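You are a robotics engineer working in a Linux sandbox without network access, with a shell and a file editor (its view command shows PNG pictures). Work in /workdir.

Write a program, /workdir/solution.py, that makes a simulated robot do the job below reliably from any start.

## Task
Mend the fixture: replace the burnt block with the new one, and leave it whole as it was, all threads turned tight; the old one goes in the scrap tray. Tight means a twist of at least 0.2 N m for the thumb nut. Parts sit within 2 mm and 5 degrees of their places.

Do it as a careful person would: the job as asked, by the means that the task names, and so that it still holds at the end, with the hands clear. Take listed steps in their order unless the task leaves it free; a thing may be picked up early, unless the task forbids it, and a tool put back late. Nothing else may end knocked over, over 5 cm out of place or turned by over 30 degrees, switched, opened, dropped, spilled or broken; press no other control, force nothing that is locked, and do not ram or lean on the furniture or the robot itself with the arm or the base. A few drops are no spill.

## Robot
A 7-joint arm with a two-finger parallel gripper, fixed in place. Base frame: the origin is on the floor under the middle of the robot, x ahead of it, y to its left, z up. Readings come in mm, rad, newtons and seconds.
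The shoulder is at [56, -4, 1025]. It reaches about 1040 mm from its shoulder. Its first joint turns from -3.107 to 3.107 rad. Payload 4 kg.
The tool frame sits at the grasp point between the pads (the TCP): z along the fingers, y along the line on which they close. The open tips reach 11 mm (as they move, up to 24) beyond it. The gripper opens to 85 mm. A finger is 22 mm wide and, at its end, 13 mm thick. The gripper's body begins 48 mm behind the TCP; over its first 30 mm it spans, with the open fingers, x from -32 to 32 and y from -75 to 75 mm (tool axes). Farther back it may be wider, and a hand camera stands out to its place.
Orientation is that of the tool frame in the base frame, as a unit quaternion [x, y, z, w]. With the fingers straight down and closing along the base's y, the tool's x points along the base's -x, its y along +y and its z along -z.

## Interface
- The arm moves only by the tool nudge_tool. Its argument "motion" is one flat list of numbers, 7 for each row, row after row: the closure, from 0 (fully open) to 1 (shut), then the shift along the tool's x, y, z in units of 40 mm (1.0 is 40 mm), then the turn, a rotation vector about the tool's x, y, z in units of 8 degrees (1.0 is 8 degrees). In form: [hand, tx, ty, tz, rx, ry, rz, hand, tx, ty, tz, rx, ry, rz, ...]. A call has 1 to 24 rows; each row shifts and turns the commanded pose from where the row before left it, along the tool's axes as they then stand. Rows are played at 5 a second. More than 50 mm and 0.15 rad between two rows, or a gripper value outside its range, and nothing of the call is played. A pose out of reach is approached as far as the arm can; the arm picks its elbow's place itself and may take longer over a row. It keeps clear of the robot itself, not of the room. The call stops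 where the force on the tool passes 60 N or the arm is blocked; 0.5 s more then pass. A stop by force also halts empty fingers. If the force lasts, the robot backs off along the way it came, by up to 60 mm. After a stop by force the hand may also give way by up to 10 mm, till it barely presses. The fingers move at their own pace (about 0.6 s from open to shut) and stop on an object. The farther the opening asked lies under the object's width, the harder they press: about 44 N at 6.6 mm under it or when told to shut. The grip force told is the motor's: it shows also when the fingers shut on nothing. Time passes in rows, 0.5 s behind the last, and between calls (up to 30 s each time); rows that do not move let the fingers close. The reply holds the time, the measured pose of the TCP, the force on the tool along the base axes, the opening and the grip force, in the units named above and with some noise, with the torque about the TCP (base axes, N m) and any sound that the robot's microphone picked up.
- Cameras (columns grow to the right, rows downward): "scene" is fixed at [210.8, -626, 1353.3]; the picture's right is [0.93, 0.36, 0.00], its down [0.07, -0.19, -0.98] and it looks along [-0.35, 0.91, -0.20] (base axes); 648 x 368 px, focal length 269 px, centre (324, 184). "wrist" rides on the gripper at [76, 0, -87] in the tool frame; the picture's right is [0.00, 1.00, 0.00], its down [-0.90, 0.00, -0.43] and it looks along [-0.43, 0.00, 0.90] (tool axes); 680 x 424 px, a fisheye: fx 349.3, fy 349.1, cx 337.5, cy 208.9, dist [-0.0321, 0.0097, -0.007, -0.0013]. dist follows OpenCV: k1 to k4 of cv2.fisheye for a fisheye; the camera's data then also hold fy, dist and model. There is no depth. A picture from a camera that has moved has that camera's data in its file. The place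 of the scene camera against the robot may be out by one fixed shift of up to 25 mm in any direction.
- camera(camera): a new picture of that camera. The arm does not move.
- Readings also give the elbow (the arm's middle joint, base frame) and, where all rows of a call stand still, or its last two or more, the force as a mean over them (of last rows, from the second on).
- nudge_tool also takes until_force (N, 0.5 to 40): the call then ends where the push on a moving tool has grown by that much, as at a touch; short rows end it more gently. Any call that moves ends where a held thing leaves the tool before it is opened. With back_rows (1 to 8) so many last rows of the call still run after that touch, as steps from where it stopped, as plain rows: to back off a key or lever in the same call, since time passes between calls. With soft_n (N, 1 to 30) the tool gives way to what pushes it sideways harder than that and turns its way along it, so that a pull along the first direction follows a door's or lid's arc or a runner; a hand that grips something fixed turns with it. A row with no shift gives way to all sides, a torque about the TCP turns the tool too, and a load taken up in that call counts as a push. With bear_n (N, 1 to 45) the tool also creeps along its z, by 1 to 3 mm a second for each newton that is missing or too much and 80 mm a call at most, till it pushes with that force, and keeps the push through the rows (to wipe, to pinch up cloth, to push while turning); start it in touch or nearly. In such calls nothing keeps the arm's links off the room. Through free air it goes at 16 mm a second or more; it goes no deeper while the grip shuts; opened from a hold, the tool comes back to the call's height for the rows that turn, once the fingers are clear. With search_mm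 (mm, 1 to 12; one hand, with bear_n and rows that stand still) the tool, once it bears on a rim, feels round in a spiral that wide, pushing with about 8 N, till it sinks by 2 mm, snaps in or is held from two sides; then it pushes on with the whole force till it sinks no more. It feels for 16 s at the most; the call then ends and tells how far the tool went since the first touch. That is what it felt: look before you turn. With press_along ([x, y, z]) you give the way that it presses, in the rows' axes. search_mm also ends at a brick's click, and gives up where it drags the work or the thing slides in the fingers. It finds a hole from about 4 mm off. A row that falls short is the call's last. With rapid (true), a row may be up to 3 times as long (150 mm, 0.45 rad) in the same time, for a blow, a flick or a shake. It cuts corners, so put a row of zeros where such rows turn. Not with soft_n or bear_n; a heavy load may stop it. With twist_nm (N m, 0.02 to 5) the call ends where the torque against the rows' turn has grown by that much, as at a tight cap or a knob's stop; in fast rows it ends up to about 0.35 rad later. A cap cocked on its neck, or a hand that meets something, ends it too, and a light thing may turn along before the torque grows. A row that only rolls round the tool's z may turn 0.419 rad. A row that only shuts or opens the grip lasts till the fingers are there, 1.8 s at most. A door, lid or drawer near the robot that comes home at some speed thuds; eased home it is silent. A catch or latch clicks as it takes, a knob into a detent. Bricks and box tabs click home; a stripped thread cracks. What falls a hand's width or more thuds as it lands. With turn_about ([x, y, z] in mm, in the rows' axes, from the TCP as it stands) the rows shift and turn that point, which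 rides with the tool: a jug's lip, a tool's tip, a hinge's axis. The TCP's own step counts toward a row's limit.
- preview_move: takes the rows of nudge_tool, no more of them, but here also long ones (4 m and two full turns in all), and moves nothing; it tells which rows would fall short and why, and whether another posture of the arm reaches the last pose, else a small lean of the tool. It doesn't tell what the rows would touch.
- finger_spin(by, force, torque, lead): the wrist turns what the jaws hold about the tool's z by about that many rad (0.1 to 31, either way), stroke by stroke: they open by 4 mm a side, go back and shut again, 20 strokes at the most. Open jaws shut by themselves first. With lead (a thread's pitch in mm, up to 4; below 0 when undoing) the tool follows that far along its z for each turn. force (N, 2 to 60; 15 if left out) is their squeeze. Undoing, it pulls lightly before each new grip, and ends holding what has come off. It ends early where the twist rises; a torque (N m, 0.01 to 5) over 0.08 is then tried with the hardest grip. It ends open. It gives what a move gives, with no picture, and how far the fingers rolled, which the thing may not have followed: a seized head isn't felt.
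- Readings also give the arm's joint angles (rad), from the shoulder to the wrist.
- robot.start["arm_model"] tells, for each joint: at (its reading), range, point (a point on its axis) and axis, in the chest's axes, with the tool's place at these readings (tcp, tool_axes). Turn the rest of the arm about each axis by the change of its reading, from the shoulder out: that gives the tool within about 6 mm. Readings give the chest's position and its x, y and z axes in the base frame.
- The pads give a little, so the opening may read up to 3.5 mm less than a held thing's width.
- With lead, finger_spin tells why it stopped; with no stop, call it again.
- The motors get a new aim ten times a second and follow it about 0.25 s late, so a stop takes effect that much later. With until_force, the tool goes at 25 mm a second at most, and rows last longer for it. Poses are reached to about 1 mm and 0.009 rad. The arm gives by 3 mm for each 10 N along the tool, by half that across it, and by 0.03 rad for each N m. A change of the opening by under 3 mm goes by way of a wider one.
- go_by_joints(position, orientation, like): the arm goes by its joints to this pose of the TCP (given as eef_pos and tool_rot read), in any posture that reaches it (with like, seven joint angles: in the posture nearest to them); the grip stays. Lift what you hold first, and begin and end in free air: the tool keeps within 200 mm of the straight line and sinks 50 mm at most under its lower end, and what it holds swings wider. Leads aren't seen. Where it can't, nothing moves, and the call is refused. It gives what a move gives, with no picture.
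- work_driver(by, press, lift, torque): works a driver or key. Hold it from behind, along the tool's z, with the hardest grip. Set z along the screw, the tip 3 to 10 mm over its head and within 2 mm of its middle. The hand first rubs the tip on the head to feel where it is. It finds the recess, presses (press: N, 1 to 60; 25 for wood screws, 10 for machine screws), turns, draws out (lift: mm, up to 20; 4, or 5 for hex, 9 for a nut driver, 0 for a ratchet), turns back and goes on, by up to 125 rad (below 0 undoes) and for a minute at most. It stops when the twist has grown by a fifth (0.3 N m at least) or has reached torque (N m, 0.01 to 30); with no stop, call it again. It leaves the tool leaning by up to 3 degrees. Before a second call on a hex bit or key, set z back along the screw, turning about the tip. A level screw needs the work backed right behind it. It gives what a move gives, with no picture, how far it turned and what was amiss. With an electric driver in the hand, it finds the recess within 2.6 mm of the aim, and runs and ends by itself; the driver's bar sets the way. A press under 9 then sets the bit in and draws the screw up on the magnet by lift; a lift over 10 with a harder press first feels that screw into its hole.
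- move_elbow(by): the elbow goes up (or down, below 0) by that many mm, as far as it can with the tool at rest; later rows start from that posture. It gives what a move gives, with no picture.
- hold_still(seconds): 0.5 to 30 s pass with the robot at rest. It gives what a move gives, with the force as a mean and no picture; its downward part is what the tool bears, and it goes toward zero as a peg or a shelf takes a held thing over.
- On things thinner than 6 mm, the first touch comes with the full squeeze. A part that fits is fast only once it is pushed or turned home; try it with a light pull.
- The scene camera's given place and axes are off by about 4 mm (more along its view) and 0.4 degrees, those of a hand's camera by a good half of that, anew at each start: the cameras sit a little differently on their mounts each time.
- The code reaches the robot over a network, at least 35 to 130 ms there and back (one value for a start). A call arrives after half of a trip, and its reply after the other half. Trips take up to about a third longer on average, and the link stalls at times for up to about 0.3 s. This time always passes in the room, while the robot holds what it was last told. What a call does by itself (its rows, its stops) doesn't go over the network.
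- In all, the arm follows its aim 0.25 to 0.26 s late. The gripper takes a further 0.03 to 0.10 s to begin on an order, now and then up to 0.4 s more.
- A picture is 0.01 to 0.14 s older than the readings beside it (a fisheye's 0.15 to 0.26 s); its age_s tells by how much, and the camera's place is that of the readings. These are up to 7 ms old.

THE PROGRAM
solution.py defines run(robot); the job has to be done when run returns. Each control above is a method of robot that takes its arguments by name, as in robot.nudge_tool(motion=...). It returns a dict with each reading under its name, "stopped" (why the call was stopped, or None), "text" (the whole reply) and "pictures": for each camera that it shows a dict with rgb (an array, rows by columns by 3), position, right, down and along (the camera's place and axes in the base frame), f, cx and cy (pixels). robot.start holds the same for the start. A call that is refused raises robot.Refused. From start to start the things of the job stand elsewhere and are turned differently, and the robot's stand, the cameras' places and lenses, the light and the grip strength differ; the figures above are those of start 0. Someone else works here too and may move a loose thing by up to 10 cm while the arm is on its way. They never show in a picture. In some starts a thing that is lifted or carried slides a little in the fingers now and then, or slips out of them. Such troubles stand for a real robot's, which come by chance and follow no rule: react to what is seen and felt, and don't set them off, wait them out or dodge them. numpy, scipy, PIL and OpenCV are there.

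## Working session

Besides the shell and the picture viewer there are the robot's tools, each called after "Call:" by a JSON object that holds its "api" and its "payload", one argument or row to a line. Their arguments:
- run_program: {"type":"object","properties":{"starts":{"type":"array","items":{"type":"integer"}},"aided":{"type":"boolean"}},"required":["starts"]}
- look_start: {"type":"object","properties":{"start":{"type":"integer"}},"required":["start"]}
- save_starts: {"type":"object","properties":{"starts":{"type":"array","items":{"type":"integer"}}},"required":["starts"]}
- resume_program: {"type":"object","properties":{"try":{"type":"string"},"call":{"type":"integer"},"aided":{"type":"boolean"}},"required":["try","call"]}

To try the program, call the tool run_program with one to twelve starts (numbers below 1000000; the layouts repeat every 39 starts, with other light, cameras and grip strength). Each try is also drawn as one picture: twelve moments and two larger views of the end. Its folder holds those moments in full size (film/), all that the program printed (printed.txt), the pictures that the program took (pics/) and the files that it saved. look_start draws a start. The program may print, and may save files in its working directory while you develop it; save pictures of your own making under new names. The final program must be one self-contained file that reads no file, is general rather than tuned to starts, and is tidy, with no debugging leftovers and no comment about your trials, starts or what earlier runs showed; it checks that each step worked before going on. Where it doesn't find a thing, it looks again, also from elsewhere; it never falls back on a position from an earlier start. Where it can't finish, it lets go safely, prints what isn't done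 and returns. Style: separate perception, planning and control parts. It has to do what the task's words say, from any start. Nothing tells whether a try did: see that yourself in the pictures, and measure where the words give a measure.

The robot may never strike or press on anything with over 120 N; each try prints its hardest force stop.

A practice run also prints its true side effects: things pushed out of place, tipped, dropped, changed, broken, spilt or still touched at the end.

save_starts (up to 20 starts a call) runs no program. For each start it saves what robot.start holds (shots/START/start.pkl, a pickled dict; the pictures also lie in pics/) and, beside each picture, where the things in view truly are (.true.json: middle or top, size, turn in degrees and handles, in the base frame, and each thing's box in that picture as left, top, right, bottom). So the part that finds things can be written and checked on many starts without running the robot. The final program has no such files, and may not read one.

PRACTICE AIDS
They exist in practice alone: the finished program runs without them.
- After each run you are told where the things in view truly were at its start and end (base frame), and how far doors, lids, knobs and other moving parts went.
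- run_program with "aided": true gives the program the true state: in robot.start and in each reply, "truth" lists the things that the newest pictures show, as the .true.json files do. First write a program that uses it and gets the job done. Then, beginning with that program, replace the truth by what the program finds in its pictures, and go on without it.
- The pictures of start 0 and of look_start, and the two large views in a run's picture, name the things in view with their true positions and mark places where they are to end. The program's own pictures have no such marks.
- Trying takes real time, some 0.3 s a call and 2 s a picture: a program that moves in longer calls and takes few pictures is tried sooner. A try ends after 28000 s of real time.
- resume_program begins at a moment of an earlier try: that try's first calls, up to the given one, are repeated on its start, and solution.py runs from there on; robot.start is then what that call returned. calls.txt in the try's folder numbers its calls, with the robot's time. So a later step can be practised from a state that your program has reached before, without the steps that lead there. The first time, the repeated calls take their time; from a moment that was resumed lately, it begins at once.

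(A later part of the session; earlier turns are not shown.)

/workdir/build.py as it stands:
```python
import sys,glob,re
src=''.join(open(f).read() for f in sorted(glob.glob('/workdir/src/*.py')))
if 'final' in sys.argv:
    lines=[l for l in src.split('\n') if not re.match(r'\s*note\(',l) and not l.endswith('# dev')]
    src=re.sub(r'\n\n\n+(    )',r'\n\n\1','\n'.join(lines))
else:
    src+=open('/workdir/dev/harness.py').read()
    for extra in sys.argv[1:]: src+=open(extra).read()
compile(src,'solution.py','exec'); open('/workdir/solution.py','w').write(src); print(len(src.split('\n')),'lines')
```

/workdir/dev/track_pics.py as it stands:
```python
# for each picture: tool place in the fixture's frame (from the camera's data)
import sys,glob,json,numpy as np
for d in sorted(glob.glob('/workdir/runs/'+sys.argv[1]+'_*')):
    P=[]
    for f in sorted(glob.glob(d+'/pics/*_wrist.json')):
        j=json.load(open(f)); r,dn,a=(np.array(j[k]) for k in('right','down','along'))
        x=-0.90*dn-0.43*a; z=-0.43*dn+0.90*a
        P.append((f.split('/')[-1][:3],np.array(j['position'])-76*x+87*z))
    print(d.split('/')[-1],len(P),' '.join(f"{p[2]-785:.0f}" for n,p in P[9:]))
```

Call:
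{"api": "resume_program", "payload": {
  "try": "060_start283919",
  "call": 158,
  "aided": true
}}

```text
start 283919: the program ran to its end; ended at 311 s after 6 calls; force stops 0; side effects: fx clamp is still touched; picture: runs/062_start283919/film.png
truly, at the start (base frame, mm): new block middle [422.0, 548.0, 763.0], turned 140.0 degrees; clamp plate middle [207.0, 603.0, 795.0], turned -45.0 degrees; thumb nut middle [175.0, 636.0, 807.0], turned -45.0 degrees; thumb nut middle [240.0, 571.0, 807.0], turned -45.0 degrees; burnt block middle [207.0, 603.0, 798.0], turned -45.0 degrees; scrap tray top [507.0, 452.0, 754.0], turned -35.0 degrees; scrap tray middle [507.0, 452.0, 765.0], turned -35.0 degrees
truly, at the end (base frame, mm): new block middle [422.0, 548.0, 763.0], turned 140.0 degrees; clamp plate middle [207.0, 603.0, 829.0], turned -45.0 degrees; thumb nut middle [247.0, 692.0, 793.0], turned 79.0 degrees; thumb nut middle [294.0, 641.0, 793.0], turned -138.0 degrees; burnt block middle [207.0, 603.0, 798.0], turned -45.0 degrees; scrap tray middle [507.0, 452.0, 765.0], turned -35.0 degrees; leaflet middle [-5.0, 940.0, 883.0], turned -32.0 degrees
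t: 305.2
eef_pos: [207.5, 602.4, 843.4]
tool_rot: [0.383, 0.924, -0.002, -0.002]
wrist_force: [-0.3, 0.5, -1.0]
moment: [-0.02, -0.03, 0.04]
finger_gap: 35.8
grip_force: 43.7
joint angles: [1.279, 0.922, -0.108, 1.072, 0.089, 1.155, 0.974]
elbow: [162.3, 319.0, 1278.9]
joints allow a turn about the tool's z of: [4.538, -2.443]
chest position: [-0.1, 0.0, 1024.9]
chest axes: [[1.0, 0.0, 0.0], [0.0, 1.0, 0.0], [0.0, 0.0, 1.0]]
306.3 35.8 42.8 [0.9, -0.1, -0.4]
307.3 35.8 43.3 [0.6, -0.5, -0.7]
308.4 35.8 43.0 [-0.6, -1.0, -1.3]
309.4 35.8 42.9 [0.8, -1.4, -0.8]
310.5 35.8 43.5 [0.5, 0.3, -1.1]
```

Call:
{"api": "resume_program", "payload": {
  "try": "060_start80216",
  "call": 202,
  "aided": true
}}

```text
start 80216: the program ran to its end; ended at 370 s after 6 calls; force stops 0; side effects: fx block is still touched; picture: runs/063_start80216/film.png
truly, at the start (base frame, mm): new block middle [105.0, 768.0, 763.0], turned -94.0 degrees; clamp plate middle [136.0, 603.0, 795.0], turned -45.0 degrees; thumb nut middle [104.0, 636.0, 807.0], turned -45.0 degrees; thumb nut middle [169.0, 571.0, 807.0], turned -45.0 degrees; burnt block middle [136.0, 603.0, 798.0], turned -45.0 degrees; scrap tray top [342.0, 490.0, 754.0], turned -42.0 degrees
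truly, at the end (base frame, mm): new block middle [106.0, 768.0, 834.0], turned -94.0 degrees; clamp plate middle [172.0, 639.0, 796.0], turned -45.0 degrees; thumb nut middle [175.0, 694.0, 793.0], turned -132.0 degrees; thumb nut middle [227.0, 641.0, 793.0], turned -131.0 degrees; burnt block middle [342.0, 490.0, 767.0], turned -68.0 degrees; scrap tray top [342.0, 490.0, 754.0], turned -42.0 degrees; leaflet middle [-142.0, 989.0, 883.0], turned -35.0 degrees; scrap tray middle [342.0, 490.0, 765.0], turned -42.0 degrees
t: 364.0
eef_pos: [105.8, 765.0, 853.1]
tool_rot: [0.731, 0.678, 0.059, -0.058]
wrist_force: [0.5, 1.0, 0.9]
moment: [-0.03, -0.01, 0.02]
finger_gap: 17.9
grip_force: 33.5
joint angles: [1.566, 1.26, 0.428, 0.307, -0.417, 1.436, 0.056]
elbow: [68.7, 401.3, 1150.9]
joints allow a turn about the tool's z of: [3.142, -2.967]
chest position: [-0.1, 0.1, 1024.7]
chest axes: [[1.0, 0.0, 0.0], [0.0, 1.0, 0.0], [0.0, 0.0, 1.0]]
365.1 17.9 34.0 [0.2, 0.1, -1.2]
366.2 17.9 33.5 [-0.2, 0.3, -1.1]
367.3 17.9 33.8 [0.9, 0.1, 0.3]
368.4 17.9 34.1 [-0.1, 0.7, -0.2]
369.5 17.9 34.0 [0.2, -0.2, 0.6]
```

```bash
cd /workdir; python3 build.py final; md5sum solution.py
```

```text
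1740 lines
67faca7b9e392514b226dc7b1ebff788  solution.py
```

Call:
{"api": "run_program", "payload": {
  "starts": [7139,40314,14919,530913,117992,598132,128613,771047,87413,588272,539186,496506]
}}

```text
start 7139: the program ran to its end; ended at 816 s after 471 calls; force stops 0; side effects: none; picture: runs/064_start7139/film.png
truly, at the start (base frame, mm): new block middle [365.0, 453.0, 763.0], turned 145.0 degrees; clamp plate middle [313.0, 568.0, 795.0], turned -45.0 degrees; thumb nut middle [281.0, 600.0, 807.0], turned -45.0 degrees; thumb nut middle [346.0, 535.0, 807.0], turned -45.0 degrees; burnt block middle [313.0, 568.0, 798.0], turned -45.0 degrees; scrap tray top [543.0, 468.0, 754.0], turned 158.0 degrees
truly, at the end (base frame, mm): new block middle [313.0, 568.0, 798.0], turned 135.0 degrees; clamp plate middle [313.0, 568.0, 795.0], turned -45.0 degrees; thumb nut middle [281.0, 600.0, 807.0], turned 28.0 degrees; thumb nut middle [346.0, 535.0, 807.0], turned 154.0 degrees; burnt block middle [542.0, 467.0, 767.0], turned -67.0 degrees; scrap tray top [543.0, 468.0, 754.0], turned 158.0 degrees; scrap tray middle [543.0, 468.0, 765.0], turned 158.0 degrees
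The fixture is mended.

start 40314: the program ran to its end; ended at 886 s after 534 calls; force stops 0; side effects: none; picture: runs/064_start40314/film.png
truly, at the start (base frame, mm): new block middle [296.0, 445.0, 763.0], turned 22.0 degrees; clamp plate middle [207.0, 532.0, 795.0], turned -45.0 degrees; thumb nut middle [175.0, 565.0, 807.0], turned -45.0 degrees; thumb nut middle [240.0, 500.0, 807.0], turned -45.0 degrees; burnt block middle [207.0, 532.0, 798.0], turned -45.0 degrees; scrap tray top [464.0, 427.0, 754.0], turned -45.0 degrees; scrap tray middle [464.0, 427.0, 765.0], turned -45.0 degrees
truly, at the end (base frame, mm): new block middle [207.0, 532.0, 798.0], turned -45.0 degrees; clamp plate middle [207.0, 532.0, 795.0], turned -45.0 degrees; thumb nut middle [175.0, 565.0, 807.0], turned 39.0 degrees; thumb nut middle [240.0, 500.0, 807.0], turned 169.0 degrees; burnt block middle [464.0, 428.0, 767.0], turned -73.0 degrees; scrap tray top [464.0, 427.0, 754.0], turned -45.0 degrees; scrap tray middle [464.0, 427.0, 765.0], turned -45.0 degrees
The fixture is mended.

start 14919: the program ran to its end; ended at 755 s after 458 calls; force stops 0; side effects: none; picture: runs/064_start14919/film.png
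truly, at the start (base frame, mm): new block middle [356.0, 401.0, 763.0], turned -137.0 degrees; clamp plate middle [207.0, 532.0, 795.0], turned -45.0 degrees; thumb nut middle [175.0, 565.0, 807.0], turned -45.0 degrees; thumb nut middle [240.0, 500.0, 807.0], turned -45.0 degrees; burnt block middle [207.0, 532.0, 798.0], turned -45.0 degrees; scrap tray top [481.0, 338.0, 754.0], turned -57.0 degrees; scrap tray middle [481.0, 338.0, 765.0], turned -57.0 degrees
truly, at the end (base frame, mm): new block middle [207.0, 532.0, 798.0], turned -45.0 degrees; clamp plate middle [207.0, 532.0, 795.0], turned -45.0 degrees; thumb nut middle [175.0, 565.0, 807.0], turned 48.0 degrees; thumb nut middle [240.0, 500.0, 807.0], turned 168.0 degrees; burnt block middle [480.0, 340.0, 767.0], turned -81.0 degrees; scrap tray top [481.0, 338.0, 754.0], turned -57.0 degrees; scrap tray middle [481.0, 338.0, 765.0], turned -57.0 degrees
The fixture is mended.

start 530913: the program ran to its end; ended at 808 s after 465 calls; force stops 0; side effects: none; picture: runs/064_start530913/film.png
truly, at the start (base frame, mm): new block middle [214.0, 492.0, 763.0], turned 145.0 degrees; clamp plate middle [136.0, 603.0, 795.0], turned -45.0 degrees; thumb nut middle [104.0, 636.0, 807.0], turned -45.0 degrees; thumb nut middle [169.0, 571.0, 807.0], turned -45.0 degrees; burnt block middle [136.0, 603.0, 798.0], turned -45.0 degrees; scrap tray top [373.0, 469.0, 754.0], turned -56.0 degrees
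truly, at the end (base frame, mm): new block middle [137.0, 603.0, 798.0], turned 135.0 degrees; clamp plate middle [137.0, 603.0, 795.0], turned -45.0 degrees; thumb nut middle [104.0, 636.0, 807.0], turned -168.0 degrees; thumb nut middle [169.0, 571.0, 807.0], turned 179.0 degrees; burnt block middle [373.0, 470.0, 767.0], turned -71.0 degrees; scrap tray top [373.0, 469.0, 754.0], turned -56.0 degrees; scrap tray middle [373.0, 469.0, 765.0], turned -56.0 degrees
The fixture is mended.

start 117992: the program ran to its end; ended at 774 s after 433 calls; force stops 0; side effects: none; picture: runs/064_start117992/film.png
truly, at the start (base frame, mm): new block middle [209.0, 429.0, 763.0], turned 167.0 degrees; clamp plate middle [136.0, 532.0, 795.0], turned -45.0 degrees; thumb nut middle [104.0, 565.0, 807.0], turned -45.0 degrees; thumb nut middle [169.0, 500.0, 807.0], turned -45.0 degrees; burnt block middle [136.0, 532.0, 798.0], turned -45.0 degrees; scrap tray top [444.0, 380.0, 754.0], turned -48.0 degrees; scrap tray middle [444.0, 380.0, 765.0], turned -48.0 degrees
truly, at the end (base frame, mm): new block middle [137.0, 533.0, 798.0], turned 135.0 degrees; clamp plate middle [136.0, 533.0, 795.0], turned -45.0 degrees; thumb nut middle [104.0, 565.0, 807.0], turned -174.0 degrees; thumb nut middle [169.0, 500.0, 807.0], turned 174.0 degrees; burnt block middle [442.0, 379.0, 767.0], turned -82.0 degrees; scrap tray top [445.0, 380.0, 754.0], turned -48.0 degrees; scrap tray middle [445.0, 380.0, 765.0], turned -48.0 degrees
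The fixture is mended.

start 598132: the program ran to its end; ended at 766 s after 461 calls; force stops 0; side effects: none; picture: runs/064_start598132/film.png
truly, at the start (base frame, mm): new block middle [473.0, 544.0, 763.0], turned -155.0 degrees; clamp plate middle [278.0, 532.0, 795.0], turned -45.0 degrees; thumb nut middle [245.0, 565.0, 807.0], turned -45.0 degrees; thumb nut middle [310.0, 500.0, 807.0], turned -45.0 degrees; burnt block middle [278.0, 532.0, 798.0], turned -45.0 degrees; scrap tray top [511.0, 412.0, 754.0], turned -56.0 degrees; scrap tray middle [511.0, 412.0, 765.0], turned -56.0 degrees
truly, at the end (base frame, mm): new block middle [278.0, 532.0, 798.0], turned 135.0 degrees; clamp plate middle [277.0, 532.0, 795.0], turned -45.0 degrees; thumb nut middle [245.0, 565.0, 807.0], turned 30.0 degrees; thumb nut middle [310.0, 500.0, 807.0], turned -179.0 degrees; burnt block middle [510.0, 412.0, 767.0], turned -70.0 degrees; scrap tray top [511.0, 412.0, 754.0], turned -56.0 degrees; scrap tray middle [511.0, 412.0, 765.0], turned -56.0 degrees
The fixture is mended.

start 128613: the program ran to its end; ended at 838 s after 484 calls; force stops 0; side effects: none; picture: runs/064_start128613/film.png
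truly, at the start (base frame, mm): new block middle [318.0, 508.0, 763.0], turned -122.0 degrees; clamp plate middle [207.0, 603.0, 795.0], turned -45.0 degrees; thumb nut middle [175.0, 636.0, 807.0], turned -45.0 degrees; thumb nut middle [240.0, 571.0, 807.0], turned -45.0 degrees; burnt block middle [207.0, 603.0, 798.0], turned -45.0 degrees; scrap tray top [507.0, 434.0, 754.0], turned -41.0 degrees; scrap tray middle [507.0, 434.0, 765.0], turned -41.0 degrees
truly, at the end (base frame, mm): new block middle [207.0, 603.0, 798.0], turned -45.0 degrees; clamp plate middle [207.0, 603.0, 795.0], turned -45.0 degrees; thumb nut middle [175.0, 636.0, 807.0], turned -172.0 degrees; thumb nut middle [240.0, 571.0, 807.0], turned 167.0 degrees; scrap tray middle [507.0, 434.0, 765.0], turned -41.0 degrees
The fixture is mended.

start 771047: the program ran to its end; ended at 768 s after 478 calls; force stops 0; side effects: none; picture: runs/064_start771047/film.png
truly, at the start (base frame, mm): new block middle [209.0, 429.0, 763.0], turned 167.0 degrees; clamp plate middle [136.0, 532.0, 795.0], turned -45.0 degrees; thumb nut middle [104.0, 565.0, 807.0], turned -45.0 degrees; thumb nut middle [169.0, 500.0, 807.0], turned -45.0 degrees; burnt block middle [136.0, 532.0, 798.0], turned -45.0 degrees; scrap tray top [444.0, 380.0, 754.0], turned -48.0 degrees; scrap tray middle [444.0, 380.0, 765.0], turned -48.0 degrees
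truly, at the end (base frame, mm): new block middle [136.0, 532.0, 798.0], turned 135.0 degrees; clamp plate middle [137.0, 532.0, 795.0], turned -45.0 degrees; thumb nut middle [104.0, 565.0, 807.0], turned -165.0 degrees; thumb nut middle [169.0, 500.0, 807.0], turned 177.0 degrees; burnt block middle [443.0, 381.0, 767.0], turned -82.0 degrees; scrap tray top [445.0, 380.0, 754.0], turned -48.0 degrees; scrap tray middle [445.0, 380.0, 765.0], turned -48.0 degrees
The fixture is mended.

start 87413: the program ran to its end; ended at 749 s after 439 calls; force stops 0; side effects: none; picture: runs/064_start87413/film.png
truly, at the start (base frame, mm): new block middle [367.0, 337.0, 763.0], turned -48.0 degrees; clamp plate middle [278.0, 462.0, 795.0], turned -45.0 degrees; thumb nut middle [245.0, 494.0, 807.0], turned -45.0 degrees; thumb nut middle [310.0, 429.0, 807.0], turned -45.0 degrees; burnt block middle [278.0, 462.0, 798.0], turned -45.0 degrees; scrap tray top [503.0, 427.0, 754.0], turned -48.0 degrees; scrap tray middle [503.0, 427.0, 765.0], turned -48.0 degrees
truly, at the end (base frame, mm): new block middle [278.0, 462.0, 798.0], turned -45.0 degrees; clamp plate middle [278.0, 462.0, 795.0], turned -45.0 degrees; thumb nut middle [245.0, 494.0, 807.0], turned 37.0 degrees; thumb nut middle [310.0, 429.0, 807.0], turned -145.0 degrees; burnt block middle [504.0, 427.0, 767.0], turned -65.0 degrees; scrap tray top [503.0, 427.0, 754.0], turned -48.0 degrees; scrap tray middle [503.0, 427.0, 765.0], turned -48.0 degrees; leaflet middle [60.0, 818.0, 883.0], turned -34.0 degrees
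The fixture is mended.

start 588272: the program ran to its end; ended at 845 s after 493 calls; force stops 0; side effects: none; picture: runs/064_start588272/film.png
truly, at the start (base frame, mm): new block middle [439.0, 417.0, 763.0], turned -139.0 degrees; clamp plate middle [278.0, 462.0, 795.0], turned -45.0 degrees; thumb nut middle [245.0, 494.0, 807.0], turned -45.0 degrees; thumb nut middle [310.0, 429.0, 807.0], turned -45.0 degrees; burnt block middle [278.0, 462.0, 798.0], turned -45.0 degrees; scrap tray top [559.0, 300.0, 754.0], turned -16.0 degrees; scrap tray middle [559.0, 300.0, 765.0], turned -16.0 degrees
truly, at the end (base frame, mm): new block middle [278.0, 462.0, 798.0], turned -45.0 degrees; clamp plate middle [277.0, 462.0, 795.0], turned -45.0 degrees; thumb nut middle [245.0, 494.0, 807.0], turned 30.0 degrees; thumb nut middle [310.0, 429.0, 807.0], turned -168.0 degrees; burnt block middle [557.0, 297.0, 767.0], turned -78.0 degrees; scrap tray top [559.0, 300.0, 754.0], turned -16.0 degrees; scrap tray middle [559.0, 300.0, 765.0], turned -16.0 degrees; leaflet middle [70.0, 788.0, 883.0], turned -32.0 degrees
The fixture is mended.

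start 539186: the program ran to its end; ended at 803 s after 437 calls; force stops 0; side effects: none; picture: runs/064_start539186/film.png
truly, at the start (base frame, mm): new block middle [413.0, 580.0, 763.0], turned -36.0 degrees; clamp plate middle [243.0, 639.0, 795.0], turned -45.0 degrees; thumb nut middle [210.0, 671.0, 807.0], turned -45.0 degrees; thumb nut middle [275.0, 606.0, 807.0], turned -45.0 degrees; scrap tray top [486.0, 464.0, 754.0], turned -42.0 degrees
truly, at the end (base frame, mm): new block middle [243.0, 638.0, 798.0], turned -45.0 degrees; clamp plate middle [242.0, 638.0, 795.0], turned -45.0 degrees; thumb nut middle [210.0, 671.0, 807.0], turned -173.0 degrees; thumb nut middle [275.0, 606.0, 807.0], turned 167.0 degrees; burnt block middle [485.0, 463.0, 767.0], turned -72.0 degrees; scrap tray top [486.0, 464.0, 754.0], turned -42.0 degrees; scrap tray middle [486.0, 464.0, 765.0], turned -42.0 degrees
The fixture is mended.

start 496506: the program ran to its end; ended at 767 s after 447 calls; force stops 0; side effects: none; picture: runs/064_start496506/film.png
truly, at the start (base frame, mm): new block middle [248.0, 480.0, 763.0], turned 94.0 degrees; clamp plate middle [136.0, 603.0, 795.0], turned -45.0 degrees; thumb nut middle [104.0, 636.0, 807.0], turned -45.0 degrees; thumb nut middle [169.0, 571.0, 807.0], turned -45.0 degrees; burnt block middle [136.0, 603.0, 798.0], turned -45.0 degrees; scrap tray top [354.0, 545.0, 754.0], turned -48.0 degrees; scrap tray middle [354.0, 545.0, 765.0], turned -48.0 degrees
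truly, at the end (base frame, mm): new block middle [136.0, 603.0, 798.0], turned 135.0 degrees; clamp plate middle [136.0, 603.0, 795.0], turned -46.0 degrees; thumb nut middle [104.0, 636.0, 807.0], turned -170.0 degrees; thumb nut middle [169.0, 571.0, 807.0], turned 176.0 degrees; burnt block middle [352.0, 545.0, 767.0], turned -66.0 degrees; scrap tray top [354.0, 545.0, 754.0], turned -48.0 degrees; scrap tray middle [354.0, 545.0, 765.0], turned -48.0 degrees
The fixture is mended.
```

```bash
cd /workdir; python3 dev/track_pics.py 064; ls runs/064_start128613/pics | tail -12; python3 - <<'EOF'
import glob,cv2,numpy as np
fs=sorted(glob.glob('/workdir/runs/064_start128613/pics/*_wrist.png'))[-3:]
cv2.imwrite('/tmp/end128613.png',np.hstack([cv2.imread(f) for f in fs]))
EOF
```

```text
064_start117992 50 89 45 27 59 43 27 59 60 43 43 27 59 60 56 100 17 1 94 60 20 48 31 59 60 45 56 24 60 59 47 66 47 59 59 47 66 48 60 119 100 101
064_start128613 61 95 44 28 59 44 27 60 60 44 43 27 59 59 57 104 18 1 94 61 21 59 84 85 84 84 85 84 84 85 21 49 32 60 59 45 56 33 25 60 59 47 67 47 59 61 46 64 47 60 119 101 100
064_start14919 50 88 45 28 59 43 25 58 58 45 42 27 59 58 55 103 16 0 95 58 21 48 35 60 60 45 56 25 59 59 46 66 44 59 59 47 65 47 60 117 98 102
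064_start40314 51 89 43 27 62 43 27 59 59 43 44 26 59 62 55 104 18 1 94 60 20 48 31 58 60 45 55 24 59 60 59 47 66 46 58 57 47 67 46 60 122 102 98
064_start496506 51 88 45 28 59 45 28 60 58 45 42 27 60 60 55 101 18 1 94 58 21 48 30 60 59 44 56 32 24 60 58 48 65 47 59 58 47 65 46 60 119 97 101
064_start530913 51 87 46 28 60 43 28 60 60 44 42 27 60 60 56 104 15 2 96 60 21 48 32 59 60 45 58 34 26 59 60 48 65 47 59 59 47 64 47 61 121 99 103
064_start539186 51 96 45 29 60 44 28 60 60 43 43 27 59 61 56 103 17 0 95 59 20 49 32 60 60 45 54 32 24 59 60 47 65 47 59 58 47 66 47 59 120 100 100
064_start588272 52 94 43 27 60 43 27 58 61 44 44 27 59 60 55 101 17 4 94 58 21 48 30 59 59 45 55 31 23 59 61 46 66 47 59 57 46 62 48 43 58 115 103 99
064_start598132 53 87 43 28 59 44 27 60 60 43 42 27 60 60 55 103 16 0 94 59 20 48 31 59 58 45 56 31 24 59 59 46 66 53 47 59 60 58 47 65 47 59 119 99 100
064_start7139 50 95 45 24 59 44 27 59 60 44 41 26 58 60 54 104 16 -0 95 57 21 48 31 59 59 45 56 24 59 59 47 64 46 58 58 47 64 46 59 118 100 99
064_start771047 51 88 43 27 59 44 27 58 61 43 43 27 59 60 55 101 18 5 95 62 21 46 31 59 58 45 57 33 25 60 58 48 65 47 60 56 47 65 46 59 120 97 101
064_start87413 50 93 45 25 60 44 27 59 60 44 42 26 59 60 55 101 16 -0 95 59 20 49 32 59 60 44 55 24 59 59 47 66 48 59 60 47 64 46 59 121 99 100
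426_wrist.json
426_wrist.png
430_wrist.json
430_wrist.png
434_wrist.json
434_wrist.png
528_wrist.json
528_wrist.png
532_wrist.json
532_wrist.png
536_wrist.json
536_wrist.png
```

View /tmp/end128613.png

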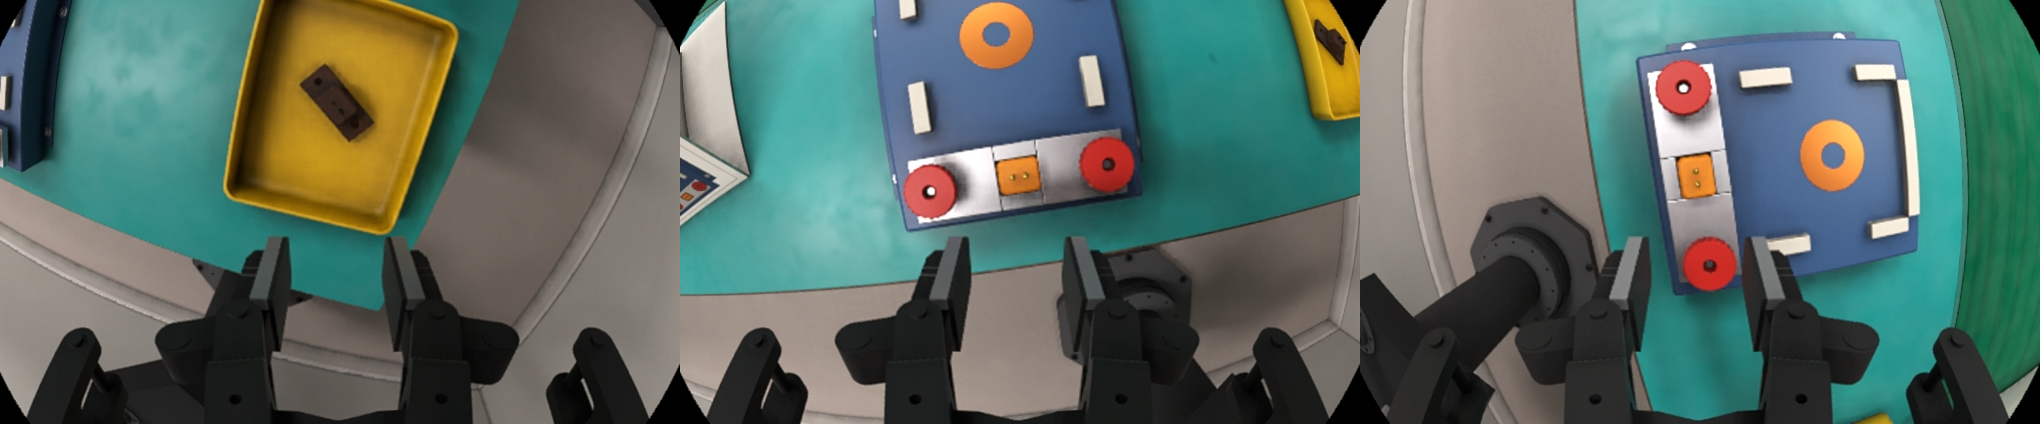

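```bash
cd /workdir; cat > dev/span.py <<'EOF'
# pictures i0..i1 (index in track_pics order) of a run, with the calls between them
import sys,glob,cv2,numpy as np
d='/workdir/runs/'+sys.argv[1]; i0,i1=int(sys.argv[2])+9,int(sys.argv[3])+9
fs=sorted(glob.glob(d+'/pics/*_wrist.png'))[i0:i1+1]
ims=[cv2.imread(f) for f in fs]
for im,f in zip(ims,fs): cv2.putText(im,f.split('/')[-1][:3],(5,25),0,0.9,(255,255,255),2)
while len(ims)%3: ims.append(0*ims[0])
cv2.imwrite('/tmp/'+sys.argv[1]+'_span.png',np.vstack([np.hstack(ims[i:i+3]) for i in range(0,len(ims),3)]))
L=[l.split() for l in open(d+'/calls.txt')]
a,b=int(fs[0].split('/')[-1][:3]),int(fs[-1].split('/')[-1][:3])
cams=[i for i,l in enumerate(L) if l[-1]=='camera']
n=len(glob.glob(d+'/pics/*_wrist.png'))-len(cams)
print(' '.join(f"{l[0]}{l[3][0]}+{float(l[1])-float(p[1]):.1f}" for p,l in zip(L[cams[i0-n]-1:],L[cams[i0-n]:cams[i1-n]+1])))
EOF
python3 dev/span.py 064_start128613 19 30; python3 dev/span.py 064_start598132 31 39;  python3 dev/span.py 064_start588272 35 40
```

```text
196c+0.1 197h+1.2 198n+1.2 199n+0.8 200h+1.2 201c+0.1 202n+1.1 203n+2.8 204h+1.2 205c+0.1 206n+1.9 207h+1.2 208c+0.1 209n+1.9 210h+1.1 211c+0.1 212n+2.3 213h+1.1 214c+0.1 215n+8.6 216h+1.1 217h+1.1 218c+0.1 219n+2.7 220h+1.1 221c+0.2 222n+1.9 223h+1.1 224c+0.1 225n+2.2 226h+1.1 227c+0.1 228n+6.5 229n+1.1 230h+1.1 231c+0.1 232n+2.2 233n+1.0 234n+1.1 235n+1.0 236n+1.0 237n+1.4 238n+1.4 239n+3.6 240n+0.8 241h+1.2 242c+0.1
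276c+0.1 277n+1.4 278n+0.9 279n+1.8 280h+1.0 281h+1.1 282c+0.0 283n+3.2 284n+1.3 285h+1.1 286c+0.0 287n+1.0 288n+0.8 289h+1.0 290c+0.0 291n+3.2 292n+1.6 293n+1.0 294n+0.9 295n+4.8 296n+5.4 297n+0.9 298n+1.0 299n+1.0 300n+0.9 301n+4.6 302n+5.8 303n+1.0 304n+1.0 305n+0.9 306n+4.6 307n+5.1 308n+0.9 309n+1.0 310n+4.4 311n+5.1 312n+0.9 313n+1.0 314n+0.9 315n+1.0 316n+0.9 317n+4.5 318n+5.1 319n+0.9 320n+4.4 321n+5.9 322n+1.0 323n+0.9 324n+1.0 325n+0.9 326n+4.6 327n+4.9 328n+1.0 329n+0.9 330n+1.0 331n+0.9 332n+1.0 333n+4.4 334n+5.8 335n+1.0 336n+0.9 337n+1.0 338n+0.9 339n+1.0 340n+1.0 341n+1.0 342n+1.3 343n+3.1 344h+1.1 345h+1.0 346c+0.1 347n+1.1 348h+1.0 349h+1.0 350c+0.1 351n+1.2 352n+0.8 353n+0.9 354h+1.1 355c+0.0 356n+1.7 357n+0.9 358n+1.0 359n+0.9 360n+1.0 361n+0.9 362n+1.4 363n+0.8 364n+1.5 365h+1.1 366h+1.0 367c+0.0 368n+1.4 369n+1.0 370n+2.0 371h+1.0 372c+0.1
365c+0.0 366n+1.7 367n+0.9 368n+1.0 369n+1.0 370n+0.9 371n+1.0 372n+1.3 373n+0.8 374n+1.4 375h+1.0 376h+1.1 377c+0.0 378n+1.4 379n+1.0 380n+0.9 381n+1.0 382n+0.9 383n+1.7 384h+1.1 385c+0.0 386n+2.9 387n+1.2 388h+1.1 389c+0.0 390n+1.0 391n+1.0 392h+1.0 393c+0.1 394n+3.0 395n+0.9 396n+1.0 397n+1.5 398n+1.0 399n+1.1 400n+5.2 401n+5.8 402n+1.0 403n+0.9 404n+1.0 405n+0.9 406n+1.0 407n+5.1 408n+5.9 409n+0.9 410n+1.0 411n+0.9 412n+4.9 413n+5.5 414n+1.0 415n+0.9 416n+1.0 417n+4.9 418n+5.5 419n+0.9 420n+0.9 421n+1.0 422n+1.0 423n+1.1 424n+4.9 425n+5.5 426n+0.9 427n+4.9 428n+5.5 429n+0.9 430n+1.0 431n+1.0 432n+1.0 433n+0.9 434n+4.9 435n+6.3 436n+1.0 437n+4.9 438n+6.2 439n+1.0 440n+1.0 441n+1.0 442n+0.9 443n+1.0 444n+1.1 445n+1.4 446n+0.7 447n+2.3 448n+1.0 449n+1.0 450n+1.5 451n+1.2 452n+7.1 453n+1.9 454n+0.9 455n+1.2 456n+4.3 457n+1.6 458n+0.9 459n+1.0 460n+0.9 461n+1.0 462n+1.0 463n+0.9 464n+0.8 465n+1.1 466n+1.0 467n+0.9 468n+1.6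 469n+0.9 470n+1.0 471n+0.9 472n+5.6 473n+1.9 474n+0.9 475n+1.0 476n+4.0 477n+1.6 478n+0.9 479n+1.0 480n+1.1 481n+0.9 482n+1.0 483n+0.7 484n+2.2 485h+1.0 486h+1.1 487c+0.0
```

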